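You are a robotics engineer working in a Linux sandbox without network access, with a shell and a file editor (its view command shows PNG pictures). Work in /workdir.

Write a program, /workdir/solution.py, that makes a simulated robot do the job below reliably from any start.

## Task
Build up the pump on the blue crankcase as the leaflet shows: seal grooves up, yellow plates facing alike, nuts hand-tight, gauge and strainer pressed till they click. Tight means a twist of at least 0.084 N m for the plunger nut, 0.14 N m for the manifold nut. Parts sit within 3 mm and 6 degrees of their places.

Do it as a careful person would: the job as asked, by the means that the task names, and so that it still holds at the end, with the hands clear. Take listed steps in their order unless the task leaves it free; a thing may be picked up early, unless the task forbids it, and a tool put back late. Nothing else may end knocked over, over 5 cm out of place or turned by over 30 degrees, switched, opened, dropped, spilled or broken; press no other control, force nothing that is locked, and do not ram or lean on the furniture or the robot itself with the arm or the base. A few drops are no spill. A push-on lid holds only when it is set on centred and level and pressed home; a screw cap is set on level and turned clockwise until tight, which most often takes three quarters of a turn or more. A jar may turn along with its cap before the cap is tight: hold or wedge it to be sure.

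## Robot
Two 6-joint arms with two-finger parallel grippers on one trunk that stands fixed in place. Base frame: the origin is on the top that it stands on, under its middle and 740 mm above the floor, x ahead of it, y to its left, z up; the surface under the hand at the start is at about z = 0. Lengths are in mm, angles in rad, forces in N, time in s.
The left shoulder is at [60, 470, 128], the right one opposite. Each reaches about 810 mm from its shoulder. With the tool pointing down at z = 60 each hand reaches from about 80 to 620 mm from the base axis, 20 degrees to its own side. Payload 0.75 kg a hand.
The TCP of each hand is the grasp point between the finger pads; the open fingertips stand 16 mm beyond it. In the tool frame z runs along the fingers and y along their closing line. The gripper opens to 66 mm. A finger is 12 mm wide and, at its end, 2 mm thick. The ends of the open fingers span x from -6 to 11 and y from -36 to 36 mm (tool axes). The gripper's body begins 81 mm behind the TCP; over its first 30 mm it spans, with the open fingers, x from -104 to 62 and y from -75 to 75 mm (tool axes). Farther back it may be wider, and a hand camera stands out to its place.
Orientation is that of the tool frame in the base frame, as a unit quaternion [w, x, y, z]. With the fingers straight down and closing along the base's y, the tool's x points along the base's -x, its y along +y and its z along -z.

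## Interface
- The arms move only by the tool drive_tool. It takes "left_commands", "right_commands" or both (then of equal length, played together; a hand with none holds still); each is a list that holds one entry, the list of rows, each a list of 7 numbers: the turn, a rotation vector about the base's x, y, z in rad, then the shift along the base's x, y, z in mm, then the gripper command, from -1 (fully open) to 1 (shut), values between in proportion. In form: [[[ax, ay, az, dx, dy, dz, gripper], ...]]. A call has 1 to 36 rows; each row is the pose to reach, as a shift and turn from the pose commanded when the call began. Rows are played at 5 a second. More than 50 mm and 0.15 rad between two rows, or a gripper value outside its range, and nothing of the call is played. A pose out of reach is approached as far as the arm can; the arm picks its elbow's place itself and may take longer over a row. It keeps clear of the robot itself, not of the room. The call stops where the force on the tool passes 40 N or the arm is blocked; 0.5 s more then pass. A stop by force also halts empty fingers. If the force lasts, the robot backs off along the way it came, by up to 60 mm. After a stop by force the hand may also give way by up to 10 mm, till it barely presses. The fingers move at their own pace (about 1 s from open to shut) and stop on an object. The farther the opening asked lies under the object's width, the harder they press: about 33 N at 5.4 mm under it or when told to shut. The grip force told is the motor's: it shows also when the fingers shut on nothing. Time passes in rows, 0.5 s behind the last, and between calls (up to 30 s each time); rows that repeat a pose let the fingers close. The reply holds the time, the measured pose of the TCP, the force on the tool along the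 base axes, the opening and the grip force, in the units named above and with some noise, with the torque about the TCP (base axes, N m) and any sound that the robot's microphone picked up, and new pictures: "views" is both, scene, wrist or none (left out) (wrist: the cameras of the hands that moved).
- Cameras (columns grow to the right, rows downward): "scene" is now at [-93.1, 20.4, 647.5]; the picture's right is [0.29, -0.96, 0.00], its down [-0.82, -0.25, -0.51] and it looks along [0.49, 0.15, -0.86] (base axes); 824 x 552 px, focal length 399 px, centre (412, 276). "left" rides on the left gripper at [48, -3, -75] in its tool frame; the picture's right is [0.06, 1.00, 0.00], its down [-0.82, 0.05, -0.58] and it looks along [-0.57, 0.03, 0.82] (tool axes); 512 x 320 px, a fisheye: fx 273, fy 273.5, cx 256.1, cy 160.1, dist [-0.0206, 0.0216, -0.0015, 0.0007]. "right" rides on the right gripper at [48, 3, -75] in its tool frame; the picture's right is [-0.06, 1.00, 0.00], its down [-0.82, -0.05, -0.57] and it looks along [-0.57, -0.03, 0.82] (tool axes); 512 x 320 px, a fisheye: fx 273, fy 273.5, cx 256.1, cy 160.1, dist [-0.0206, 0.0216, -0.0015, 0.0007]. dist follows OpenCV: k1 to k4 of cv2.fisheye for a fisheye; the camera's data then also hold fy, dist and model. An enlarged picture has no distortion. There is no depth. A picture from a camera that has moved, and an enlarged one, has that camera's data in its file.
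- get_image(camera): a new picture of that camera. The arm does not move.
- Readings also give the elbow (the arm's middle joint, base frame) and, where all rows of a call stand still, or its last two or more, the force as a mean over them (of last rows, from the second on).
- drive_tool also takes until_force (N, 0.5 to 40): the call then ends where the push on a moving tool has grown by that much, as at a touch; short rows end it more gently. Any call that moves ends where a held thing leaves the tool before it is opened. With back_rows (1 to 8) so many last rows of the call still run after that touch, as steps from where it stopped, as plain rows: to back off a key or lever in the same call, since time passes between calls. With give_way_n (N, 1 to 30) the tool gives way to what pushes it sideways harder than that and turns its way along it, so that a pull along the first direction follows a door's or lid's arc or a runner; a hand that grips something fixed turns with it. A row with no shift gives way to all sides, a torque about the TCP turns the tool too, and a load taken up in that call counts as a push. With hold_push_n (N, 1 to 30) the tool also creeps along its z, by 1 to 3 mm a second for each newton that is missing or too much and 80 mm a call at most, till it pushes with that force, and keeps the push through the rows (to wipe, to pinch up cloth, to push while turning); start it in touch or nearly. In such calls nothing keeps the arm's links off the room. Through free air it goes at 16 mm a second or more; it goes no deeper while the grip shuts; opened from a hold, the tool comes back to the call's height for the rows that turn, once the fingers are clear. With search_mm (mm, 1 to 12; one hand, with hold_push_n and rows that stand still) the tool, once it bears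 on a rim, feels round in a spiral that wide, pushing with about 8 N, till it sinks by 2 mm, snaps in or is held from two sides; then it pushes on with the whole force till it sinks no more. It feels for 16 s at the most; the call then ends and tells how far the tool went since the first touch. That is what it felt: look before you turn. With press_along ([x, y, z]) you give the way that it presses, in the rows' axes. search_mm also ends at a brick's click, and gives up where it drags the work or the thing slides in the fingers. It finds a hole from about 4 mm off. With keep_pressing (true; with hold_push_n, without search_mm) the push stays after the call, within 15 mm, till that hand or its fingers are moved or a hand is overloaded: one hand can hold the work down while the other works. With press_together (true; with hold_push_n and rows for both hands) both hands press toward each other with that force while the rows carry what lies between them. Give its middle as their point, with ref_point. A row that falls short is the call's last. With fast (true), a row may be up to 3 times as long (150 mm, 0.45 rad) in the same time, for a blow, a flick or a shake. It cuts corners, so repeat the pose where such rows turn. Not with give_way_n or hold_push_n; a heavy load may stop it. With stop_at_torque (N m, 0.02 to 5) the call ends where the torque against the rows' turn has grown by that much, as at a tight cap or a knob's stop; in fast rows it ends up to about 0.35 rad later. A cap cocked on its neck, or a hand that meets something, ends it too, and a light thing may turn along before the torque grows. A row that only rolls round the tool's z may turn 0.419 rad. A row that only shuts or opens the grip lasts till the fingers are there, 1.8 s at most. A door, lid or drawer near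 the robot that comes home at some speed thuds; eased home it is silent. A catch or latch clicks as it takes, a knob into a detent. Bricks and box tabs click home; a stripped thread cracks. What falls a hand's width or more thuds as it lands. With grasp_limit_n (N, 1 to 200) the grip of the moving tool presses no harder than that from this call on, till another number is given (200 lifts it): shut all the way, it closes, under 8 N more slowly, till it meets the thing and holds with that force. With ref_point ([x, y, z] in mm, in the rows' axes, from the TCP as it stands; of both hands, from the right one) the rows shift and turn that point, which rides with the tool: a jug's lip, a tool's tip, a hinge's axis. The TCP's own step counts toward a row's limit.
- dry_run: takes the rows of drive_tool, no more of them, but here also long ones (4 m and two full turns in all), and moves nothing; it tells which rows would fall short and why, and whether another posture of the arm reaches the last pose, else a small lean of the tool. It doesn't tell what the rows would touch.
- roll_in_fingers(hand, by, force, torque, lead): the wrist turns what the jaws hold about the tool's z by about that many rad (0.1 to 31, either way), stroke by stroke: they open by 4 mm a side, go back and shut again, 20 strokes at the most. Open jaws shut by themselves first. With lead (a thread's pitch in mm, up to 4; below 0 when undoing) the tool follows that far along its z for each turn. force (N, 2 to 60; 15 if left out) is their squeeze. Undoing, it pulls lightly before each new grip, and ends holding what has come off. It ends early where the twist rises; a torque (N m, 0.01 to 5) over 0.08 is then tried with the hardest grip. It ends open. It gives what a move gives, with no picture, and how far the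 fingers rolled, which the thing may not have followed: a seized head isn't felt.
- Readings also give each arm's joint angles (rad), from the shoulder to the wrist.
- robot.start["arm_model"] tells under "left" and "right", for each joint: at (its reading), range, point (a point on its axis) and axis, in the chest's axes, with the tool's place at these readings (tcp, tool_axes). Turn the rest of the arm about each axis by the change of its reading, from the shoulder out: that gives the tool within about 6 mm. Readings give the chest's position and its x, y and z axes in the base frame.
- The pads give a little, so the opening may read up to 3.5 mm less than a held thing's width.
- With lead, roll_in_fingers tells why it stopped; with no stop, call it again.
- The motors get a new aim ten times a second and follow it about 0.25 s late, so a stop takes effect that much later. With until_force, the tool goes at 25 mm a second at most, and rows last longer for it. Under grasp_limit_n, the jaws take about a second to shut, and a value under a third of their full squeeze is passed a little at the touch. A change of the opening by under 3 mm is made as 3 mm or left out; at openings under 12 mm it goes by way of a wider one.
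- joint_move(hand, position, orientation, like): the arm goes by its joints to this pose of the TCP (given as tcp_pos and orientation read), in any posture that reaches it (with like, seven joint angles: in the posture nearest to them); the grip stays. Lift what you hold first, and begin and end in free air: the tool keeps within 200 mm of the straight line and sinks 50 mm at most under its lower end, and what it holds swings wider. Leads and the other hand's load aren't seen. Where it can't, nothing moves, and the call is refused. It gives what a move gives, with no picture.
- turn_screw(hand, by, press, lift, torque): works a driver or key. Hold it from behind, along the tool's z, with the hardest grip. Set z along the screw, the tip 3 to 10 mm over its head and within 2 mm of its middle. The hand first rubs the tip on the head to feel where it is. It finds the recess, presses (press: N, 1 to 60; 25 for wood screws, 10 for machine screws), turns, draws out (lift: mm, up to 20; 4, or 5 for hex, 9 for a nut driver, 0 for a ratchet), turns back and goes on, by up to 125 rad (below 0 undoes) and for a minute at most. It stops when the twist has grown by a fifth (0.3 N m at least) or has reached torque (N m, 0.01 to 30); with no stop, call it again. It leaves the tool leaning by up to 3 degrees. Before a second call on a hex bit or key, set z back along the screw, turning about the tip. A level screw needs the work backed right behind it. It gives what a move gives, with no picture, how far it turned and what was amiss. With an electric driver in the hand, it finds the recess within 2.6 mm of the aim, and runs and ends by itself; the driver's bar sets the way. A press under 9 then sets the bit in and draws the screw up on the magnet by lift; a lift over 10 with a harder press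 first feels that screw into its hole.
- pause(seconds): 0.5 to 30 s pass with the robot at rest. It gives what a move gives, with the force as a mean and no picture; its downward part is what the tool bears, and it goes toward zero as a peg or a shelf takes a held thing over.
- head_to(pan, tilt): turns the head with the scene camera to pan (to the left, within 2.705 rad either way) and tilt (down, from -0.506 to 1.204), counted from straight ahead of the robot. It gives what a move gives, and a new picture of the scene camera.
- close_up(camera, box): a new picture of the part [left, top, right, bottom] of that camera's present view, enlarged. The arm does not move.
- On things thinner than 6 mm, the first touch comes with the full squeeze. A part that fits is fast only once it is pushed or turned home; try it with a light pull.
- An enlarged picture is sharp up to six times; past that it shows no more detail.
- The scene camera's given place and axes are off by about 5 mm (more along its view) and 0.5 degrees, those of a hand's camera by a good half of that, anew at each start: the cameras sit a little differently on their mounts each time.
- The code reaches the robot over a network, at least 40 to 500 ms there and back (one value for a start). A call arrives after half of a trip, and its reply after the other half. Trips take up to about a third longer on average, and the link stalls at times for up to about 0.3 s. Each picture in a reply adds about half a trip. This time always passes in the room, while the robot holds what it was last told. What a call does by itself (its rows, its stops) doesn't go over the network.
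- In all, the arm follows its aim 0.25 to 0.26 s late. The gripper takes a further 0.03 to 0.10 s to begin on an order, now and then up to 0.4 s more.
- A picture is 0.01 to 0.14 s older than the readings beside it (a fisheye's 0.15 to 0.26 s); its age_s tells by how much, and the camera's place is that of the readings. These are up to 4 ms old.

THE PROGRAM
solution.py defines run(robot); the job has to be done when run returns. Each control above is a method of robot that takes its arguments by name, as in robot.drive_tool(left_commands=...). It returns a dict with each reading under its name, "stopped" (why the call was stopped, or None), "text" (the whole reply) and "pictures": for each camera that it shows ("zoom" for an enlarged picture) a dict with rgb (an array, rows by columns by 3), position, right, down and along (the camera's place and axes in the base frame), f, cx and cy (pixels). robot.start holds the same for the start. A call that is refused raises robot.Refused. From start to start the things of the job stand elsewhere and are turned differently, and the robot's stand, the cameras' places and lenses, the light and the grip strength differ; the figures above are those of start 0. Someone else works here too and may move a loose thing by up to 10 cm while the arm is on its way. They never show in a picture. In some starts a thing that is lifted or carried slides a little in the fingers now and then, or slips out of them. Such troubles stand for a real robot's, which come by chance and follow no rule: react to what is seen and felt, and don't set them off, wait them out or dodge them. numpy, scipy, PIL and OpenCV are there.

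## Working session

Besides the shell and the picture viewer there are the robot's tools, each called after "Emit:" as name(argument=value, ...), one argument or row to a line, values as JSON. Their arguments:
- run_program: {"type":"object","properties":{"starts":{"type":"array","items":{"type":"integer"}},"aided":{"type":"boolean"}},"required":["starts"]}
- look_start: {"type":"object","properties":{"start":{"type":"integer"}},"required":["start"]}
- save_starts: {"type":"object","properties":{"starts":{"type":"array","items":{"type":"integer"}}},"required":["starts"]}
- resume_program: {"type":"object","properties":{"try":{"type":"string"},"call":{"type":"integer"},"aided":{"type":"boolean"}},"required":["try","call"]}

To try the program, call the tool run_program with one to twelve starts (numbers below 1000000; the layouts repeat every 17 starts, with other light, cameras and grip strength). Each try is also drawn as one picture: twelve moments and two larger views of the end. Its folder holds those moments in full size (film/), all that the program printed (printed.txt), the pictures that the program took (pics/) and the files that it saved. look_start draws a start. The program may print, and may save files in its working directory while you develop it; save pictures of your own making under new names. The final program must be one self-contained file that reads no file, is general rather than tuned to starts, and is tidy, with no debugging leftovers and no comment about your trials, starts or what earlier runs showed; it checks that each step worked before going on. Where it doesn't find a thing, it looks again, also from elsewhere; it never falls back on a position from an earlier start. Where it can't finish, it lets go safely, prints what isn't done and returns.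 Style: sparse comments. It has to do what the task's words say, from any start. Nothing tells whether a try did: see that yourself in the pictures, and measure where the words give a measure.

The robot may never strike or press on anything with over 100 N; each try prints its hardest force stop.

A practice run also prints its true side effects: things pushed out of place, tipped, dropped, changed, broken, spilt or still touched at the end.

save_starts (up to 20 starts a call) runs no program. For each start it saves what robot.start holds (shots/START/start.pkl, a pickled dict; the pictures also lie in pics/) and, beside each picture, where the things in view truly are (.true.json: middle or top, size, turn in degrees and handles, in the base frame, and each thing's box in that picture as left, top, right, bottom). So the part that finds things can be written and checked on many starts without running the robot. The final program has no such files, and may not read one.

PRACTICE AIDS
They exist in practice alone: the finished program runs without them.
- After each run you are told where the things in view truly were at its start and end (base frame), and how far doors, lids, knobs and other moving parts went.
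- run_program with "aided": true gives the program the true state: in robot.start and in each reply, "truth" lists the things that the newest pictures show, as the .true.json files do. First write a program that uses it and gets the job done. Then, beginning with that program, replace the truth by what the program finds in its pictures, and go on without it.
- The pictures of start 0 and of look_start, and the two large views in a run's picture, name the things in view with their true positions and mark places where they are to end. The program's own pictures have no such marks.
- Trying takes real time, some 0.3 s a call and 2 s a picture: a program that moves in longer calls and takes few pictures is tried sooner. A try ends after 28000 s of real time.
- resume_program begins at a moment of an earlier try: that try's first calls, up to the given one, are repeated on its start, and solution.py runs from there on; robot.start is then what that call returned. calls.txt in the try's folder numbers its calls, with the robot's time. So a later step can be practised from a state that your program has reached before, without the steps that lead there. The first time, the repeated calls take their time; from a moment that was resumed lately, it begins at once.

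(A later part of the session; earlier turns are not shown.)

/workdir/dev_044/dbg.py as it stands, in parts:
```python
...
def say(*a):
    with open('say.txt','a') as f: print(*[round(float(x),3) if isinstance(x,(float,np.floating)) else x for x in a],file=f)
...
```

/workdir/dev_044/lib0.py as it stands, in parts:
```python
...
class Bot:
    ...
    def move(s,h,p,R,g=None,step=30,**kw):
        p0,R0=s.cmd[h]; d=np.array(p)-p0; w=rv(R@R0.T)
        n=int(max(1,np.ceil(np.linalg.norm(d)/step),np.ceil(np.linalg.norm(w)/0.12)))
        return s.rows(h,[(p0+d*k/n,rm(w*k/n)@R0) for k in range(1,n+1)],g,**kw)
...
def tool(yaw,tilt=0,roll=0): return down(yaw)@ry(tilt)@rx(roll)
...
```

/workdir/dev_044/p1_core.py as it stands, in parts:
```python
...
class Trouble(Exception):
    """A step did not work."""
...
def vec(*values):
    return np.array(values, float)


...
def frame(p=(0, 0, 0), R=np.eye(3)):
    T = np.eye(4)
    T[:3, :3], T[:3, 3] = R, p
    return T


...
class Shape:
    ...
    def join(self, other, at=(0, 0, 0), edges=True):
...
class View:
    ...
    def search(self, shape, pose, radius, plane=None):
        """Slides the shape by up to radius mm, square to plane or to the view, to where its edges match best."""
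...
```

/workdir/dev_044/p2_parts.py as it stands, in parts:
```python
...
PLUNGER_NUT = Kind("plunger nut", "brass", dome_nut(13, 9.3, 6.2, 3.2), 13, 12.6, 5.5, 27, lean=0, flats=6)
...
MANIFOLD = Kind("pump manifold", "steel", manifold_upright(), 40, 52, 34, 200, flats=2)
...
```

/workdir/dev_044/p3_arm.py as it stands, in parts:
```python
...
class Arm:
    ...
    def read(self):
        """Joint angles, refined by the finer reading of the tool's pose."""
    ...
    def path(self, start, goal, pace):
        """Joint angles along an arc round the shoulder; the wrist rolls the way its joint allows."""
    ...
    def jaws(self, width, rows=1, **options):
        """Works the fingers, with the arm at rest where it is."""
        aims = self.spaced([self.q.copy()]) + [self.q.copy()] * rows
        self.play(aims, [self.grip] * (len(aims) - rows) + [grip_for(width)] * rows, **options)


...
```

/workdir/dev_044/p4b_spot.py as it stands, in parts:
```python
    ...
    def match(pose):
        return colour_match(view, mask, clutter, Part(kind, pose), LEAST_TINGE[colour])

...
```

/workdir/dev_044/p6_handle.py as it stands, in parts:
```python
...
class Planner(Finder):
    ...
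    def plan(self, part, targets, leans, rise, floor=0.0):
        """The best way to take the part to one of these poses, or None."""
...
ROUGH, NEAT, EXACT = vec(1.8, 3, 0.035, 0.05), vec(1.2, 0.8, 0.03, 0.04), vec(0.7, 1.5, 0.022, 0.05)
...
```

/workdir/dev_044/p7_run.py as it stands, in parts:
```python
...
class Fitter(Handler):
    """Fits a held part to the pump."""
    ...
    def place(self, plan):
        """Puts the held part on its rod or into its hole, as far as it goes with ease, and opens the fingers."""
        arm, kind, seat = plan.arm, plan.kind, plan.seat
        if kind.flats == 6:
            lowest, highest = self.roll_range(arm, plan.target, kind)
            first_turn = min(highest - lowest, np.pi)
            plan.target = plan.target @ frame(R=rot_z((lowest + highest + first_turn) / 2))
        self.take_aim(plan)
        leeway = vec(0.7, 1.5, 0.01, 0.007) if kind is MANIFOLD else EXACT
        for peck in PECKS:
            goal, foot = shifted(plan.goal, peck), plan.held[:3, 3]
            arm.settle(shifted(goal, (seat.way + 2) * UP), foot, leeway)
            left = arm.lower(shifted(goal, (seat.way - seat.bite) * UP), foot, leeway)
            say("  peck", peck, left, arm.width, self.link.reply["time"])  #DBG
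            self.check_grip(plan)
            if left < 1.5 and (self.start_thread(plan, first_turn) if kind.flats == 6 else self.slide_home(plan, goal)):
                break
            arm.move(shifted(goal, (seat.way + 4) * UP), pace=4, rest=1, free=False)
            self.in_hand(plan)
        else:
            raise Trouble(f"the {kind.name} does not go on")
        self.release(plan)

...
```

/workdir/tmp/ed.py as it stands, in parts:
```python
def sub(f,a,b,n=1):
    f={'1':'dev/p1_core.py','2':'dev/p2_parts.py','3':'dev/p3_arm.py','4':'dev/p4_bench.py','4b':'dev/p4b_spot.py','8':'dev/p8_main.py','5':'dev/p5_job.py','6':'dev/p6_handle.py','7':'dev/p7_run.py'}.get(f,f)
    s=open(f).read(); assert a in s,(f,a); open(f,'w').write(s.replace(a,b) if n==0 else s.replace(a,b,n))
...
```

View /workdir/tmp/o.png

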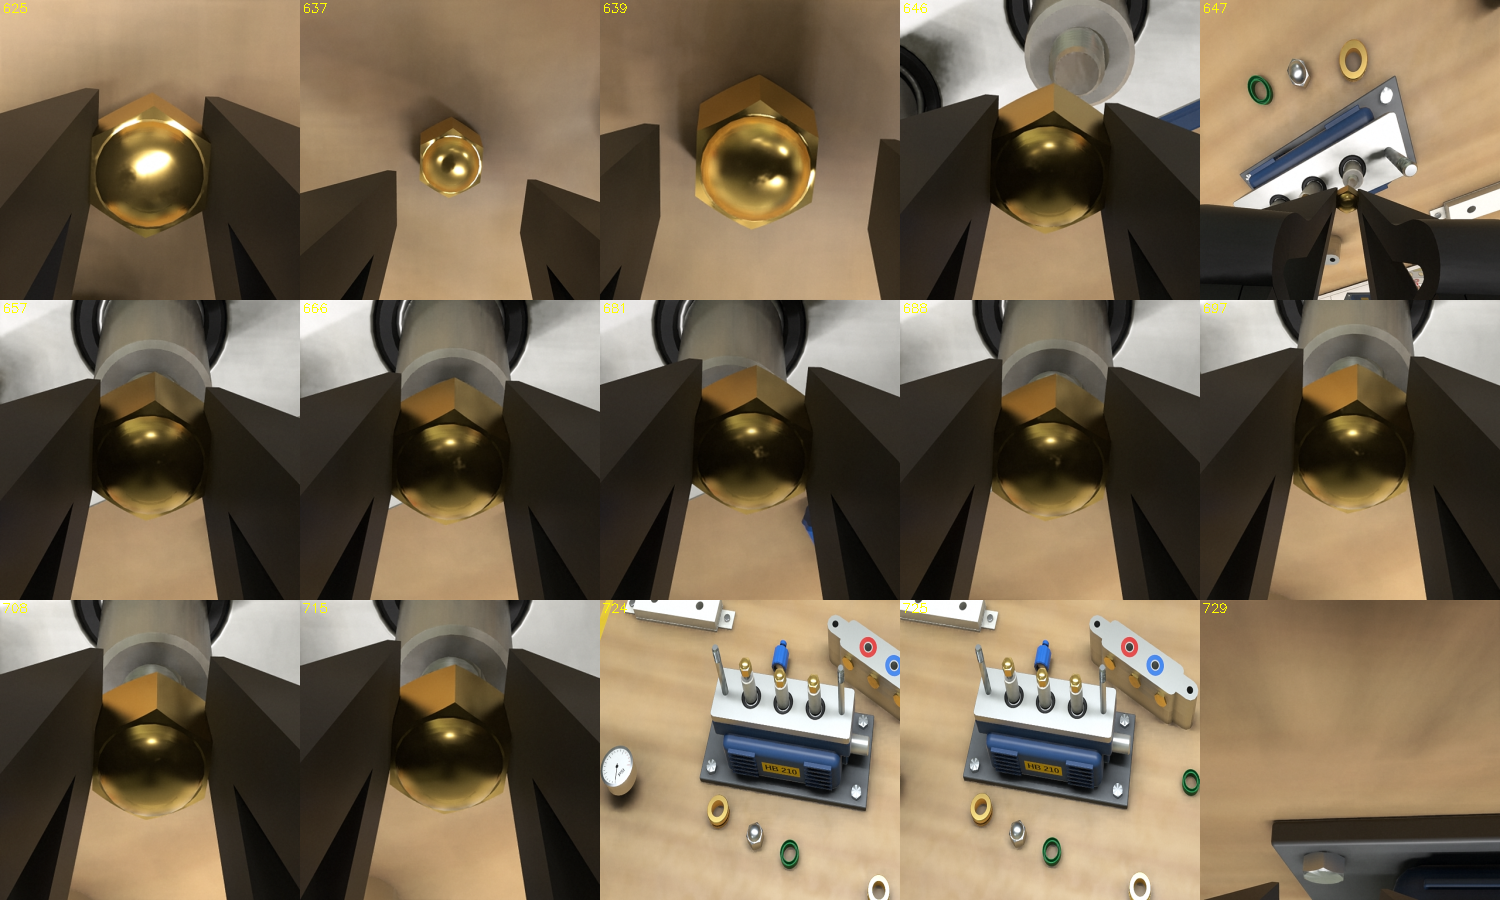

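```bash
cd /workdir && grep -n "    def lower" -A48 solution.py; grep -n "    def settle" -A36 solution.py; grep -n "    def travel" -A45 solution.py;  grep -n "    def park" -A16 solution.py; grep -n "    def jaws" -A12 solution.py; grep -n "^TIP\|PAD_MIDDLE =\|TIP, \|DECK" solution.py | head; grep -n "Seat(" solution.py; cat dev/mkdbg.sh; cat tmp/ed.py
```

```text
931:    def lower(self, goal, point, leeway):
932-        """Inches down, pushing with a few newtons at most. Returns the height left to go."""
933-        leeway, stalled = np.repeat(leeway, (2, 1, 2, 1)), 0
934-        left = -self.miss(goal, point)[2]
935-        while left > 0.8 and stalled < 3:
936-            step = min(left, 3) + 2.5 * stalled
937-            if self.inch(shifted(goal, (left - step) * UP), point, leeway, free=False):
938-                stalled = 3
939-            before, left = left, -self.miss(goal, point)[2]
940-            stalled = stalled + 1 if before - left < 0.5 else 0
941-        return left
942-
943-    def strain(self, force, point):
944-        """How far the aims must lead the joints for a point of the tool to push down with this force."""
945-        torque = self.lever(point)[2] * -force
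946-        return torque / JOINT_STIFFNESS + np.clip(torque / JOINT_STIFFNESS, -0.5 * JOINT_STICTION, 0.5 * JOINT_STICTION)
947-
948-    def press(self, force, point):
949-        """Pushes down with about this force, then rests."""
950-        lead = self.strain(force, point)
951-        count = int(force / 2.5) + 1
952-        self.play([self.q + lead * k / count for k in range(1, count + 1)] + [self.q + lead] * 3)
953-        self.play(self.spaced([self.q.copy()]))
954-
955-    def jaws(self, width, rows=1, **options):
956-        """Works the fingers, with the arm at rest where it is."""
957-        aims = self.spaced([self.q.copy()]) + [self.q.copy()] * rows
958-        self.play(aims, [self.grip] * (len(aims) - rows) + [grip_for(width)] * rows, **options)
959-
960-
961-class Link:
962-    """The robot, its latest readings, the clicks that it has heard, and its two arms."""
963-
964-    def __init__(self, robot):
965-        self.robot, self.reply, self.clicks = robot, robot.start, 0
966-        self.arms = [Arm(self, "left"), Arm(self, "right")]
967-
968-    def ask(self, control, **arguments):
969-        try:
970-            reply = getattr(self.robot, control)(**arguments)
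971-        except self.robot.Refused as refusal:
972-            raise Trouble(f"{control} was refused: {refusal}") from refusal
973-        self.clicks += any(sound in reply.get("text", "") for sound in ("click", "snap"))
974-        return reply
975-
976-    def call(self, control, **arguments):
977-        self.reply = self.ask(control, **arguments)
978-        for arm in self.arms:
979-            arm.read()
921:    def settle(self, goal, point, leeway, tries=8):
922-        """Inches till a point of the tool is within the leeway: level, in height, in tilt and in yaw."""
923-        leeway = np.repeat(leeway, (2, 1, 2, 1))
924-        for k in range(tries + 1):
925-            miss = self.miss(goal, point) / leeway
926-            if max(norm(miss[:2]), abs(miss[2]), norm(miss[3:5]), abs(miss[5])) < 1 + 0.12 * max(0, k - 2):
927-                return True
928-            if k == tries or self.inch(goal, point, leeway):
929-                return False
930-
931-    def lower(self, goal, point, leeway):
932-        """Inches down, pushing with a few newtons at most. Returns the height left to go."""
933-        leeway, stalled = np.repeat(leeway, (2, 1, 2, 1)), 0
934-        left = -self.miss(goal, point)[2]
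935-        while left > 0.8 and stalled < 3:
936-            step = min(left, 3) + 2.5 * stalled
937-            if self.inch(shifted(goal, (left - step) * UP), point, leeway, free=False):
938-                stalled = 3
939-            before, left = left, -self.miss(goal, point)[2]
940-            stalled = stalled + 1 if before - left < 0.5 else 0
941-        return left
942-
943-    def strain(self, force, point):
944-        """How far the aims must lead the joints for a point of the tool to push down with this force."""
945-        torque = self.lever(point)[2] * -force
946-        return torque / JOINT_STIFFNESS + np.clip(torque / JOINT_STIFFNESS, -0.5 * JOINT_STICTION, 0.5 * JOINT_STICTION)
947-
948-    def press(self, force, point):
949-        """Pushes down with about this force, then rests."""
950-        lead = self.strain(force, point)
951-        count = int(force / 2.5) + 1
952-        self.play([self.q + lead * k / count for k in range(1, count + 1)] + [self.q + lead] * 3)
953-        self.play(self.spaced([self.q.copy()]))
954-
955-    def jaws(self, width, rows=1, **options):
956-        """Works the fingers, with the arm at rest where it is."""
957-        aims = self.spaced([self.q.copy()]) + [self.q.copy()] * rows
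1345:    def travel(self, arm, goal, width=None, load=None):
1346-        for other in self.arms:
1347-            if other is not arm:
1348-                self.park(other)
1349-        self.parked.discard(arm)
1350-        arm.move(*self.route(arm, goal, max(arm.width, width or 0), load), rest=2)
1351-        if width is not None and abs(arm.width - width) > 2.5:
1352-            arm.jaws(width)
1353-
1354-    def park(self, arm):
1355-        if arm not in self.parked:
1356-            goal = frame(arm.shoulder + (200, 0, 172), facing(0))
1357-            arm.move(*(self.route(arm, goal, arm.width, None) if self.strangers else [goal]))
1358-            self.parked.add(arm)
1359-
1360-    def calibrate(self, arm):
1361-        middle = carry(self.bench.pump, (0, 0, DECK))
1362-        way, good = arm.bearing(middle), 0
1363-        for yaw, pitch, roll in CALIBRATION_VIEWS:
1364-            for lean in np.arange(0, 1.2, 0.1):
1365-                R = turn(-lean * rot_z(way)[:, 1]) @ facing(way + yaw, pitch, roll)
1366-                sight = R @ FREE_SIGHT
1367-                T = frame(middle - 200 * sight - R @ arm.mount[:3, 3], R)
1368-                T = shifted(T, -sight * max(0, (200 if good else 240) - T[2, 3]) / max(0.3, -sight[2]))
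1369-                if arm.reaches(T, 0.06):
1370-                    self.travel(arm, T, WIDEST)
1371-                    view = arm.look(middle, 125)
1372-                    arm.learn_mount(view)
1373-                    good += self.sight_pump(arm, view) is not None
1374-                    break
1375-        if good < 4:
1376-            raise Trouble(f"the {arm.name} hand's camera did not find the crankcase")
1377-        self.calibrated.add(arm)
1378-
1379-    def sight_pump(self, arm, view, learn=True):
1380-        """Finds the pump in a hand's picture, learns from it, and tells where it stands for that arm."""
1381-        view.pose, view.tool = arm.camera(view.q), arm.tool(view.q)
1382-        arm.mask_fingers(view)
1383-        shape, known = self.pump_shape(), arm in self.calibrated
1384-        fit = view.fit(shape, self.bench.pump, (2, 2, 2, 0.01, 0.01, 0.01), reaches=(10, 6, 4, 3, 2))
1385-        if fit.share < 0.75 or not known:
1386-            turns = (0, 0.04, -0.04, 0.08, -0.08, 0.12, -0.12)
1387-            fit = view.locate(shape, self.bench.pump, 8 if known else 50, (10, 10, 10, 0.1, 0.1, 0.1), turns, 0.8)
1388-        if fit.share < 0.7 or fit.count < 30:
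1389-            return None
1390-        seen = inv(view.pose) @ fit.pose
1354:    def park(self, arm):
1355-        if arm not in self.parked:
1356-            goal = frame(arm.shoulder + (200, 0, 172), facing(0))
1357-            arm.move(*(self.route(arm, goal, arm.width, None) if self.strangers else [goal]))
1358-            self.parked.add(arm)
1359-
1360-    def calibrate(self, arm):
1361-        middle = carry(self.bench.pump, (0, 0, DECK))
1362-        way, good = arm.bearing(middle), 0
1363-        for yaw, pitch, roll in CALIBRATION_VIEWS:
1364-            for lean in np.arange(0, 1.2, 0.1):
1365-                R = turn(-lean * rot_z(way)[:, 1]) @ facing(way + yaw, pitch, roll)
1366-                sight = R @ FREE_SIGHT
1367-                T = frame(middle - 200 * sight - R @ arm.mount[:3, 3], R)
1368-                T = shifted(T, -sight * max(0, (200 if good else 240) - T[2, 3]) / max(0.3, -sight[2]))
1369-                if arm.reaches(T, 0.06):
1370-                    self.travel(arm, T, WIDEST)
955:    def jaws(self, width, rows=1, **options):
956-        """Works the fingers, with the arm at rest where it is."""
957-        aims = self.spaced([self.q.copy()]) + [self.q.copy()] * rows
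958-        self.play(aims, [self.grip] * (len(aims) - rows) + [grip_for(width)] * rows, **options)
959-
960-
961-class Link:
962-    """The robot, its latest readings, the clicks that it has heard, and its two arms."""
963-
964-    def __init__(self, robot):
965-        self.robot, self.reply, self.clicks = robot, robot.start, 0
966-        self.arms = [Arm(self, "left"), Arm(self, "right")]
967-
400:DECK, ROD_TOP, CROWN, STUD_TOP = 82.0, 121.4, 134.0, 146.3
406:    shape = Shape().outline(25.7, 89.6, DECK, 6).outline(50, 115, 8, 4, gap=6)
407:    shape.block((-25.5, -89, 0), (25.5, 89, DECK - 1.2)).block((-45, -80, 0), (45, 80, 60))
412:        shape.ring(12.5, DECK, (0, y), 24).ring(3, ROD_TOP, (0, y), 10).post(3.9, DECK - 2, ROD_TOP - 2, (0, y), 8)
414:        shape.ring(3, STUD_TOP, (0, y), 10).post(3.85, DECK, STUD_TOP - 3, (0, y), 12)
585:SEATS = (*(Seat(OIL_SEAL, y, DECK - 9, DECK, ROD_TOP, 6, 19) for y in RODS),
586:         *(Seat(PLUNGER, y, DECK + 1, DECK, ROD_TOP, 6, 11) for y in RODS),
587:         *(Seat(PLUNGER_NUT, y, DECK + 31, DECK + 31, ROD_TOP, 0.5) for y in RODS),
588:         *(Seat(HOUSING, y, DECK, DECK, 123, 17, 20) for y in RODS),
589:         *(Seat(WATER_SEAL, y, DECK + 12, DECK + 12, 124, 7, 19) for y in RODS),
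585:SEATS = (*(Seat(OIL_SEAL, y, DECK - 9, DECK, ROD_TOP, 6, 19) for y in RODS),
586:         *(Seat(PLUNGER, y, DECK + 1, DECK, ROD_TOP, 6, 11) for y in RODS),
587:         *(Seat(PLUNGER_NUT, y, DECK + 31, DECK + 31, ROD_TOP, 0.5) for y in RODS),
588:         *(Seat(HOUSING, y, DECK, DECK, 123, 17, 20) for y in RODS),
589:         *(Seat(WATER_SEAL, y, DECK + 12, DECK + 12, 124, 7, 19) for y in RODS),
590:         Seat(MANIFOLD, 0, DECK, DECK, STUD_TOP, 8, 26),
591:         *(Seat(CAP_NUT, y, CROWN, CROWN, STUD_TOP, 3.5) for y in STUDS),
592:         Seat(STRAINER, 21, CROWN - 12, CROWN, CROWN, 3.5, 16),
593:         Seat(GAUGE, -21, CROWN - 12.3, CROWN, CROWN, 3.5, 26))
#!/bin/bash
# usage: dev/mkdbg.sh LIMIT 'MODES' [extra files]
cd /workdir; L=$1; M=$2; shift; shift
sed -e "s/@LIMIT@/$L/" -e "s/@MODES@/$M/" dev/dbg.py > tmp/dbg_now.py
python dev/build.py tmp/dbg_now.py "$@"
def sub(f,a,b,n=1):
    f={'1':'dev/p1_core.py','2':'dev/p2_parts.py','3':'dev/p3_arm.py','4':'dev/p4_bench.py','4b':'dev/p4b_spot.py','8':'dev/p8_main.py','5':'dev/p5_job.py','6':'dev/p6_handle.py','7':'dev/p7_run.py'}.get(f,f)
    s=open(f).read(); assert a in s,(f,a); open(f,'w').write(s.replace(a,b) if n==0 else s.replace(a,b,n))
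def between(f,a,b,new):
    f={'1':'dev/p1_core.py','2':'dev/p2_parts.py','3':'dev/p3_arm.py','4':'dev/p4_bench.py','4b':'dev/p4b_spot.py','8':'dev/p8_main.py','5':'dev/p5_job.py','6':'dev/p6_handle.py','7':'dev/p7_run.py'}.get(f,f)
    s=open(f).read(); i=s.index(a); j=s.index(b,i) if b else len(s); open(f,'w').write(s[:i]+new+s[j:])
```

```bash
cd /workdir && cat runs/044_start135/pics/715_zoom.json; echo; cat runs/044_start135/pics/646_zoom.json; echo; cat runs/044_start135/pics/647_zoom.json; grep -n "    def search(self, kind" -A48 solution.py; grep -n "^class Plan" -A32 solution.py | head -60
```

```text
{"position": [220.1, 219.5, 209.4], "right": [0.389, 0.9197, -0.0532], "down": [0.7146, -0.2649, 0.6475], "along": [0.5814, -0.2898, -0.7603], "f": 1459.2, "cx": 239.4, "cy": 451.4, "age_s": 0.179}
{"position": [236.2, 210.0, 233.6], "right": [0.3981, 0.9149, -0.0658], "down": [0.7834, -0.3018, 0.5433], "along": [0.4772, -0.2679, -0.8369], "f": 1416.7, "cx": 234.4, "cy": 533.2, "age_s": 0.173}
{"position": [236.1, 210.0, 233.5], "right": [0.3981, 0.915, -0.0657], "down": [0.7835, -0.3019, 0.5432], "along": [0.4772, -0.2678, -0.837], "f": 268.4, "cx": 247.2, "cy": 389.8, "age_s": 0.187}1505:    def search(self, kind, near):
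1506-        """Looks everywhere for the parts of this kind that lack, however they lie."""
1507-        for arm in self.arms:
1508-            self.park(arm)
1509-        self.scan([kind], near, True)
1510-        places = sorted(self.hiding_places() + [near], key=lambda place: norm(place - near))
1511-        self.peek(places, [kind], True)
1512-        if self.lacking(kind, 0) > 0:
1513-            grid = [vec(x, self.bench.pump[1, 3] + y, 0) for x in (110, 290, 470) for y in range(-360, 361, 180)]
1514-            self.peek(sorted(grid, key=lambda place: norm(place - near)), [kind], True)
1515-        self.remap()
1516-        self.least_merit = LIKELY if self.known(kind) else max(0.3, self.least_merit - 0.1)
1517-
1518-
1519-# ---------------------------------------------------------------- planning a carry
1520-
1521-GAP = 5.5          # between each open finger and the part
1522-PAD_MIDDLE = 3.3   # along the tool's x
1523-# The leans of the grips that serve to set a part down, by its posture before and after.
1524-TABLE_LEANS = {(1, 1): (0, 0.2, -0.2, 0.4, -0.4, -0.6, 0.6, 0.8, -0.8),
1525-               (0, 0): (-1.57, 1.57, -1.3, 1.85, -1.85, 1.3, -1.0, 2.15),
1526-               (0, 1): (-0.7, -0.64, -0.76, -0.9), (1, 0): (-0.8, -0.65, -0.95), (-1, 0): (-2.3, -2.24, -2.38)}
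1527-
1528-
1529-def lowest_tip(T, width):
1530-    return min(carry(T, finger_corners(width, side, FINGER[:1]))[:, 2].min() for side in (-1, 1))
1531-
1532-
1533-def top_of(kind, pose):
1534-    return carry(pose, kind.hull)[:, 2].max()
1535-
1536-
1537-def resting(kind, spot, posture):
1538-    """The poses in which a part can rest on a spot of the table."""
1539-    return spun(frame(spot * (1, 1, 0)), SPINS) if posture else [kind.rested(spot, on_side(heading)) for heading in SPINS]
1540-
1541-
1542-def way_over(poised):
1543-    return 32 * unit(poised[:3, 2] * (1, 1, 0))
1544-
1545-
1546-class Plan:
1547-    """A carry: the arm, its pose in the part's frame, and the part's poses before and after."""
1548-
1549-    def __init__(self, part, arm, grip, lean, source, target, merit):
1550-        self.part, self.kind, self.arm, self.grip, self.lean = part, part.kind, arm, grip, lean
1551-        self.source, self.target, self.merit = source, target, merit
1552-        self.seat = None
1553-        self.held = None   # while the part is held: its pose in the tool's frame
1546:class Plan:
1547-    """A carry: the arm, its pose in the part's frame, and the part's poses before and after."""
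1548-
1549-    def __init__(self, part, arm, grip, lean, source, target, merit):
1550-        self.part, self.kind, self.arm, self.grip, self.lean = part, part.kind, arm, grip, lean
1551-        self.source, self.target, self.merit = source, target, merit
1552-        self.seat = None
1553-        self.held = None   # while the part is held: its pose in the tool's frame
1554-        self.rest = None   # once the part is on its rod or in its hole: its pose
1555-        self.clicked, self.twists = False, []
1556-
1557-    @property
1558-    def goal(self):
1559-        return self.target @ inv(self.held)
1560-
1561-    @property
1562-    def high(self):
1563-        return self.rest[2, 3] - self.target[2, 3]
1564-
1565-
1566:class Planner(Finder):
1567-    """Chooses arms, grips and places."""
1568-
1569-    boldness = 0.0   # how much of the clearance may be missing
1570-
1571-    def rate(self, arm, T, relief, width, rise, floor=0.0):
1572-        """How good a pose is to work at, coming from rise above it. A stretched arm works badly."""
1573-        above = shifted(T, rise * UP)
1574-        margin = arm.margin(T) if T[2, 2] < -0.3 else 0
1575-        margin = min(margin, arm.margin(above) + 0.03) if margin > 0 else 0
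1576-        if margin < 0.05 - 0.003 * self.boldness or arm.joints(above)[2] < 0.76 - 0.02 * self.boldness:
1577-            return -np.inf
1578-        q, room = arm.joints(T), relief.room(arm, T, width, floor=floor)
1579-        strain = np.maximum(0, vec(1.3 - q[2], abs(q[5]) - 2.2, abs(q[3]) - 1.2, 0.14 - margin)) @ (10, 3, 3, 40)
1580-        return min(room, 6) + 0.2 * np.clip(room, 0, 14) - strain if room > -self.boldness else -np.inf
1581-
1582-    def opening(self, kind):
1583-        return min(WIDEST, kind.width + 2 * GAP - min(4, self.boldness))
1584-
1585-    def grips(self, part, leans):
1586-        """The tool's poses in the part's frame, each with its lean and its cost. A wide part on its side may be taken aslant."""
1587-        kind, up = part.kind, part.pose[2, :3]
1588-        hold = kind.hold if part.posture else kind.middle
1589-        for lean in leans:
1590-            if part.posture:
1591-                spins = [(spin, 0) for spin in ((-np.pi / 2, np.pi / 2) if kind.sort is MANIFOLD else (0,))]
1592-            else:
1593-                spins = [(np.pi * (lean > 0) + roll, abs(roll)) for roll in (0, 0.35, -0.35)[:1 + 2 * (kind.width > 20)]]
1594-            for spin, roll in spins:
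1595-                grip = frame(hold * UP, facing(spin, lean)) @ frame(-vec(PAD_MIDDLE, 0, TIP - 3))
1596-                if not roll:
1597-                    grip = shifted(grip, up * max(0, 2.2 - lowest_tip(part.level_pose() @ grip, kind.width)))
1598-                yield grip, lean, (9 if kind.sort is kind else 20) * abs(abs(lean) - abs(leans[0])) + 20 * roll
```

```bash
cd /workdir && cat dev/dbg.py | head -120; grep -n "place plunger nut" -A14 runs/043_start124/printed.txt | cut -c1-200 | head -70
```

```text
import pickle, time, os, re, traceback
np.set_printoptions(precision=2, suppress=True, linewidth=200)
T0=time.time(); LIMIT=float(@LIMIT@)
MODES=@MODES@
def clock(): return '[wall %d cpu %d]'%(time.time()-T0,time.process_time())
def say(*a):
    with open('say.txt','a') as f: print(*[round(float(x),3) if isinstance(x,(float,np.floating)) else x for x in a],file=f)
NKEPT=[0]
def keep(tag,view,**kw):
    with open('log.pkl','ab') as f: pickle.dump(dict(tag=tag,jpg=cv2.imencode('.jpg',view.rgb,[1,95])[1],f=view.f,centre=view.centre,pose=view.pose,q=getattr(view,'q',None),tool=getattr(view,'tool',None),**kw),f)
    if tag not in('note',): say('      #%d %s'%(NKEPT[0],tag))
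    NKEPT[0]+=1
def probe_nut(job,plan,left):
    if not PROBE[0]: return
    rest=plan.rest
    ok=job.inspect(plan,plan.seat.way); say('  PROBE left',left,'seen',plan.high if ok else None); plan.rest=rest
PROBE=[False]
class Counting:
    def __init__(s,robot): s._r=robot; s.start=robot.start; s.n=0
    def __getattr__(s,k):
        if k.startswith('__'): raise AttributeError(k)
        f=getattr(s._r,k)
        if k=='Refused': return f
        def g(**kw):
            if time.time()-T0>LIMIT: say('WALL CLOCK GUARD'); raise SystemExit('wall clock guard')
            s.n+=1; r=f(**kw)
            if r.get('stopped'): say('  STOPPED',s.n,k,r['stopped'])
            odd=[l for l in r.get('text','').split('\n') if l.strip() and not l.startswith(('time','left_','right_','chest','head','left joints','right joints','stopped','stops so far'))]
            if odd and k not in('close_up','get_image','head_to'): say('  TEXT',s.n,k,odd)
            return r
        return g
_survey=Assembly.survey
def survey(self):
    _survey(self)
    m=re.search(r'start(\d+)',os.getcwd()); mode=MODES.get(int(m.group(1))) if m else None
    say('cwd',os.getcwd(),'mode',mode)
    if mode and "drops" not in globals(): self.empty=[SEATS[k] for k in mode]; PROBE[0]=True
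Assembly.survey=survey
_note=Assembly.note
def note(self,view,kinds,tumbled):
    others=[p for p in self.parts if not any(s.kind is p.kind.sort for s in self.empty)]
    _note(self,view,kinds,tumbled); self.parts+=[p for p in others if p not in self.parts]
if MODES: Assembly.note=note
_run=run
def run(robot):
    r=Counting(robot)
    try: _run(r)
    except SystemExit: pass
    except Exception: say(traceback.format_exc()); print(traceback.format_exc()[-1500:])
    import resource; say('END calls',r.n,clock(),'MB',resource.getrusage(0).ru_maxrss//1024)
    print(''.join(l for l in open('say.txt') if l.startswith(('TROUBLE','END','WALL')))[-900:])
```

```bash
cd /workdir && ls runs/043_start124; grep -n -i "peck\|left" runs/043_start124/say.txt | cut -c1-160 | head -40; grep -n "#DBG\|say(" dev/p6_handle.py | head -40; cat dev/build.py
```

```text
calls.txt
film
film.png
log.pkl
pics
printed.txt
say.txt
solution.py
10:calibrated left 8 [1.71 0.62 0.08] 55.9
23:PLAN oil seal [156.05 141.01   4.5 ] -> -42.0 left lean 0 merit 17.0 bold 0 t 123.2 [wall 104 cpu 14]
40:  peck (0, 0, 0) -1.493 22.6 164.8
61:PLAN oil seal [144.31 256.     4.5 ] -> 0.0 left lean 0 merit 17.0 bold 0 t 194.5 [wall 143 cpu 17]
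77:  peck (0, 0, 0) -0.565 22.6 228.6
98:PLAN oil seal [367.86  97.46   4.5 ] -> 42.0 left lean 0 merit 17.0 bold 0 t 257.4 [wall 188 cpu 20]
114:  peck (0, 0, 0) -0.31 22.9 292.5
133:PLAN ceramic plunger [289.12 550.82  15.11] -> -42.0 left lean 0 merit 16.2 bold 0 t 321.3 [wall 239 cpu 23]
149:  peck (0, 0, 0) -0.233 15.1 359.2
162:PLAN ceramic plunger [452.01 161.2   15.05] -> 0.0 left lean 0 merit 16.2 bold 0 t 374.1 [wall 280 cpu 25]
179:  peck (0, 0, 0) -0.93 15.1 406.8
190:PLAN ceramic plunger [412.47 317.33  15.09] -> 42.0 left lean 0 merit 16.2 bold 0 t 419.6 [wall 312 cpu 28]
207:  peck (0, 0, 0) -0.248 14.8 450.9
221:PLAN plunger nut [233.36 424.54   6.35] -> -42.0 left lean 0 merit 14.8 bold 0 t 466.6 [wall 354 cpu 30]
235:  peck (0, 0, 0) 0.372 12.2 498.3
237:  range -1.685 -0.005 left 7.732
239:  stroke 0 -0.68 -1.37 left 7.6 None 12.2 [-0.34  0.2   1.23] 511.6
243:  stroke 1 -0.32 -1.37 left 6.95 None 12.2 [-0.44 -0.11 -0.07] 518.9
245:  stroke 2 -0.32 -1.37 left 6.74 None 12.2 [-0.17  0.06 -0.21] 525.8
247:  stroke 3 -0.32 -1.37 left 6.53 None 12.2 [0.02 0.78 0.31] 531.9
249:  stroke 4 -0.32 -1.37 left 6.33 None 12.2 [-0.85 -1.01 -0.12] 538.7
253:  stroke 5 -0.32 -1.37 left 5.97 None 12.2 [-0.83 -0.97  0.84] 546.0
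255:  stroke 6 -0.32 -1.37 left 5.76 None 12.2 [-0.04  0.42  0.25] 551.8
257:  stroke 7 -0.32 -1.37 left 5.55 None 12.2 [-0.38  0.09  0.24] 557.7
259:  stroke 8 -0.32 -1.37 left 5.34 None 12.2 [-0.31  0.17  0.39] 563.5
263:  stroke 9 -0.32 -1.37 left 4.73 None 12.2 [-0.41  0.08  0.47] 570.2
265:  stroke 10 -0.32 -1.37 left 4.53 None 12.2 [-0.01  0.52  0.72] 576.1
267:  stroke 11 -0.32 -1.37 left 4.32 None 12.2 [0.05 0.98 0.55] 582.2
269:  stroke 12 -0.32 -1.37 left 4.11 None 12.2 [-0.31  0.23  0.71] 588.0
273:  stroke 13 -0.32 -1.37 left 4.6 None 12.2 [0.16 0.92 0.86] 594.5
275:  stroke 14 -0.32 -1.37 left 4.39 None 12.2 [-0.42  0.06  0.85] 600.8
277:  stroke 15 -0.32 -1.37 left 4.18 None 12.2 [0.13 0.74 0.56] 606.6
279:  stroke 16 -0.32 -1.37 left 3.97 None 12.2 [-0.01  0.41  0.17] 612.5
283:  stroke 17 -0.32 -1.37 left 3.57 None 12.2 [-0.66 -0.61  0.95] 619.9
285:  stroke 18 -0.32 -1.37 left 3.36 None 12.2 [-0.68 -0.34  0.53] 626.8
287:  stroke 19 -0.32 -1.37 left 3.15 None 12.2 [-0.76 -0.53  0.2 ] 632.7
289:  stroke 20 -0.32 -1.37 left 2.95 None 12.2 [-0.07  0.15  0.72] 638.5
293:  stroke 21 -0.32 -1.37 left 2.74 None 12.2 [-0.48 -0.05  0.79] 644.8
295:  stroke 22 -0.32 -1.37 left 2.53 None 12.2 [-0.33 -0.11  0.17] 650.8
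297:  stroke 23 -0.32 -1.37 left 2.32 None 12.2 [-0.35 -0.3   0.13] 656.7
175:                say("PLAN", kind.name, best.part.middle, "->", best.seat.y if best.seat else best.target[:3, 3], best.arm.name, "lean", best.lean, "merit", best.merit, "bold", self.boldness, "t", self.link.reply["time"], clock())  #DBG
216:        say("  bevel", bevel.share)  #DBG
220:    say("  shades", (100 * shades).round())  #DBG
236:    say("  rival", fit.share, fit.count, worth(fit), "->", rival.share, rival.count, worth(rival), rival.pose[:3, 2])  #DBG
251:        keep("see", view, fit=fit.pose, share=fit.share, kind=kind.name, arm=arm.name, width=arm.width)  #DBG
252:        say("  see", kind.name, fit.pose[:3, 3], "moved", fit.pose[:3, 3] - part.pose[:3, 3], fit.share)  #DBG
280:        keep("held", view, fit=fit.pose, share=fit.share, kind=kind.name, arm=arm.name, width=arm.width, held=held)  #DBG
281:        say("  held", (inv(view.tool) @ fit.pose)[:3, 3], "change", nudge_of(inv(view.tool @ held) @ fit.pose) * (1, 1, 1, 57, 57, 57), fit.share, arm.width)  #DBG
312:        say("  shut", arm.width, arm.reading("gripper_force"), arm.miss(goal, pad)[:3], self.link.reply["time"])  #DBG
355:        say("  down", part.pose[:3, 3], "target", plan.target[:3, 3])  #DBG
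import sys,re
# usage: build.py [final] [extra files...]
args=sys.argv[1:]; final='final' in args; extra=[a for a in args if a!='final']
parts=['dev/p1_core.py','dev/p2_parts.py','dev/p3_arm.py']
import os
for f in ('dev/p4_bench.py','dev/p4b_spot.py','dev/p5_job.py','dev/p6_handle.py','dev/p7_run.py','dev/p8_main.py'):
    if os.path.exists(f): parts.append(f)
src=''.join(open(f).read() for f in parts+extra)
if final: src=''.join(l for l in src.splitlines(True) if not l.rstrip().endswith('#DBG'))
compile(src,'solution.py','exec')
open('solution.py','w').write(src); print(len(src.splitlines()),'lines')
```

```bash
cd /workdir && python - <<'E'
import glob,re
from collections import defaultdict
for f in sorted(glob.glob('runs/0[34]*_start*/say.txt')):
    kind=None; seqs=[]
    for l in open(f):
        m=re.match(r'PLAN (.*?) \[',l)
        if m: kind=m.group(1); seqs.append((kind,[]))
        m=re.match(r'\s+peck \(.*\) (-?[\d.]+) ([\d.]+)',l)
        if m and seqs: seqs[-1][1].append(float(m.group(1)))
    o=[(k[0]+k.split()[-1][0],s) for k,s in seqs if 'nut' in k and s]
    print(f.split('/')[1],' '.join(f"{k}{[round(x,1) for x in s]}" for k,s in o))
E
```

```text
030_start0 
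031_start0 mn[-0.1] mn[-1.0, 0.6]
031_start1 
031_start2 pn[-0.1]
031_start3 pn[0.3]
031_start5 
031_start6 pn[-0.0]
031_start7 mn[-7.4, 11.3] mn[-1.9]
032_start0 pn[1.4] pn[0.1] pn[0.4]
032_start10 pn[-0.4] pn[0.3] pn[0.4]
032_start11 pn[0.8] pn[-0.0] pn[1.1] mn[-0.2] mn[-0.9]
032_start12 pn[1.4] pn[1.2] pn[0.7] mn[0.8] mn[-0.9]
032_start13 pn[1.1] pn[0.8] pn[0.3] mn[-0.9] mn[-1.0]
032_start14 pn[-0.9] pn[0.1] pn[0.4] mn[-1.2]
032_start15 pn[0.7] pn[0.5] pn[0.8] mn[2.9, -1.5] mn[-1.3]
032_start16 pn[-0.4] pn[0.4] pn[0.7] mn[-0.5] mn[-0.7]
032_start4 pn[0.1] pn[-0.2] pn[0.5] mn[-1.4] mn[-1.6]
032_start7 pn[-1.1] pn[-1.4] pn[0.4]
032_start8 pn[0.6] pn[0.3] pn[0.9] mn[0.7] mn[0.4]
032_start9 pn[0.3] pn[0.1] pn[0.4]
034_start17 pn[0.4] pn[0.8] pn[0.9] mn[-0.3] mn[-0.8]
034_start18 pn[0.8] pn[-0.1] pn[0.7] mn[0.8] mn[0.3]
034_start19 pn[-0.4] pn[0.1] pn[0.7]
034_start20 pn[0.9] pn[0.7] pn[0.6] mn[0.4] mn[3.2, 3.2, -1.1]
034_start21 pn[-0.2] pn[0.4] pn[1.0] mn[0.8] mn[0.8]
034_start22 pn[1.0] pn[0.8] pn[0.4] mn[-1.1] mn[0.3]
034_start23 pn[1.2] pn[-0.2] pn[0.3] mn[-0.6] mn[-1.0]
034_start24 pn[0.7] pn[-0.8] pn[0.7] mn[-0.6] mn[0.8]
034_start25 pn[0.9] pn[0.2] pn[0.5] mn[-0.3] mn[-1.3]
034_start26 pn[0.1] pn[1.4] pn[-0.1] mn[3.4, -1.1] mn[0.8]
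034_start27 pn[1.0] pn[0.2] pn[1.1] mn[-0.8] mn[0.7]
034_start31 pn[0.7] pn[0.6] pn[-0.5] mn[2.8, -1.7] mn[0.1]
035_start34 
035_start35 
035_start36 
035_start37 
035_start38 
035_start39 
035_start40 
035_start41 
035_start42 
035_start43 
035_start44 
035_start45 
036_start19 
036_start22 
036_start23 
036_start36 
036_start39 
036_start40 
036_start46 
036_start47 
036_start48 
036_start49 
036_start53 
036_start70 
037_start100 pn[0.5] pn[0.3] pn[0.8] mn[-0.2] mn[-0.1]
037_start101 pn[0.3] pn[0.3] pn[0.7] mn[-1.1] mn[-0.5]
037_start102 pn[1.6, 1.4] pn[0.1]
037_start103 pn[1.1] pn[-0.3] pn[0.6] mn[-1.1] mn[8.5, -3.2] mn[-0.6]
037_start104 pn[-0.2] pn[0.4] pn[1.1] mn[0.2] mn[0.4]
037_start105 pn[0.9] pn[0.7] pn[0.7] mn[-1.4] mn[0.7]
037_start106 pn[-0.0] pn[0.6] pn[0.6] mn[0.5] mn[-1.2]
037_start107 pn[0.3] pn[-0.0] pn[0.1] mn[-0.6] mn[0.7]
037_start108 pn[0.7] pn[0.6] pn[0.7] mn[0.4] mn[3.1, 3.2, -1.4]
037_start109 pn[0.3] pn[0.1] pn[0.5]
037_start110 pn[0.7] pn[0.6] pn[0.5] mn[-1.6] mn[0.3]
037_start111 pn[0.8] pn[1.5] pn[0.3] mn[0.7] mn[-0.2]
038_start1 
038_start12 
038_start2 
038_start4 
038_start7 
038_start9 
039_start2 
039_start4 
039_start7 
039_start9 
040_start4 
041_start2 
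041_start4 
041_start7 
041_start9 
043_start119 pn[1.2] pn[0.2] pn[0.4] mn[-0.5] mn[0.6]
043_start124 pn[0.4] pn[0.6] pn[-0.7] mn[-0.6] mn[-0.5]
043_start125 pn[0.7] pn[0.7] pn[0.7] mn[3.5, 3.6, 3.6, 0.8] mn[-0.8]
043_start126 pn[0.8] pn[-0.1] pn[0.8] mn[-0.8] mn[0.3]
043_start127 pn[0.4] pn[0.5] pn[-0.2] mn[-0.6] mn[-1.6]
043_start128 pn[0.7] pn[0.7] pn[1.3] mn[0.7] mn[-1.0]
043_start129 pn[-1.1] pn[2.9, 1.8, 1.2] pn[0.3] mn[-1.5] mn[3.0, 3.3, -1.3]
043_start130 pn[0.7] pn[0.9] pn[0.7] mn[3.9, -0.8] mn[-1.1]
043_start131 pn[0.9] pn[-0.2] pn[0.6] mn[0.3] mn[0.3]
043_start132 pn[0.5] pn[0.3] pn[-0.1] mn[-0.7] mn[-0.6]
043_start133 pn[-0.1] pn[0.6] pn[0.6] mn[2.8, -1.6] mn[-1.0]
043_start134 pn[0.1] pn[0.7] pn[0.8] mn[-0.6] mn[3.0, 3.3, 0.5]
```

```bash
cd /workdir && python - <<'E'
import sys; sys.path.insert(0,'tmp')
from ed import *
sub('7',"""        leeway = vec(0.7, 1.5, 0.01, 0.007) if kind is MANIFOLD else EXACT
""","""        leeway = vec(0.7, 1.5, 0.01, 0.007) if kind is MANIFOLD else EXACT
        short = 3.0 if kind is PLUNGER_NUT else 1.5   # that nut's mouth is too shallow to feel: only a turn tells
""") if 'EXACT\n        for peck' in open('dev/p7_run.py').read() else print('not in 7')
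E
grep -n "left < 1.5\|< 12 and hand" dev/*.py
```

```text
dev/p7_run.py:48:            if left < 1.5 and (self.start_thread(plan, first_turn) if kind.flats == 6 else self.slide_home(plan, goal)):
dev/p8_main.py:22:        at_seat = seat is not None and (plan.rest is not None or norm((hand - plan.target[:3, 3])[:2]) < 12 and hand[2] > DECK - 10)
```

```bash
cd /workdir && python - <<'E'
import sys; sys.path.insert(0,'tmp')
from ed import *
sub('7',"if left < 1.5 and (self.start_thread","if left < short and (self.start_thread")
sub('8',"[:2]) < 12 and hand[2]","[:2]) < 25 and hand[2]")
E
cat > tmp/inj.py <<'E'

_start_thread=Fitter.start_thread
INJ=[True]
def start_thread(self,plan,angle):
    start=int(re.search(r'start(\d+)',os.getcwd()).group(1))
    if INJ[0] and start!=135:
        INJ[0]=False; arm=plan.arm
        say('INJECT'); arm.jaws(plan.kind.width+9,2)
        arm.move(arm.tool()@frame(vec(14,0,-1)),pace=4,rest=1,free=False)
        raise Trouble('injected')
    ok=_start_thread(self,plan,angle); say('  thread',ok); return ok
Fitter.start_thread=start_thread
E
sed -n 30,60p dev/p7_run.py
dev/mkdbg.sh 1300 '{135:list(range(9)),118:[0,3,6],101:[2,5,8],129:[1,4,7]}' tmp/inj.py
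```

```text
            arm.move(shifted(plan.goal, over), pace=12, rest=1)

    def place(self, plan):
        """Puts the held part on its rod or into its hole, as far as it goes with ease, and opens the fingers."""
        arm, kind, seat = plan.arm, plan.kind, plan.seat
        if kind.flats == 6:
            lowest, highest = self.roll_range(arm, plan.target, kind)
            first_turn = min(highest - lowest, np.pi)
            plan.target = plan.target @ frame(R=rot_z((lowest + highest + first_turn) / 2))
        self.take_aim(plan)
        leeway = vec(0.7, 1.5, 0.01, 0.007) if kind is MANIFOLD else EXACT
        short = 3.0 if kind is PLUNGER_NUT else 1.5   # that nut's mouth is too shallow to feel: only a turn tells
        for peck in PECKS:
            goal, foot = shifted(plan.goal, peck), plan.held[:3, 3]
            arm.settle(shifted(goal, (seat.way + 2) * UP), foot, leeway)
            left = arm.lower(shifted(goal, (seat.way - seat.bite) * UP), foot, leeway)
            say("  peck", peck, left, arm.width, self.link.reply["time"])  #DBG
            self.check_grip(plan)
            if left < short and (self.start_thread(plan, first_turn) if kind.flats == 6 else self.slide_home(plan, goal)):
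                break
            arm.move(shifted(goal, (seat.way + 4) * UP), pace=4, rest=1, free=False)
            self.in_hand(plan)
        else:
            raise Trouble(f"the {kind.name} does not go on")
        self.release(plan)

    def slide_home(self, plan, goal):
        """Takes the part on down; presses plugs and the manifold. Returns False if a plug sticks in the mouth of its port."""
        arm, kind, foot, clicks = plan.arm, plan.kind, plan.held[:3, 3], self.link.clicks
        plan.rest = arm.tool() @ plan.held
        if plan.high > 10 and kind not in PLUGS:
2298 lines
```

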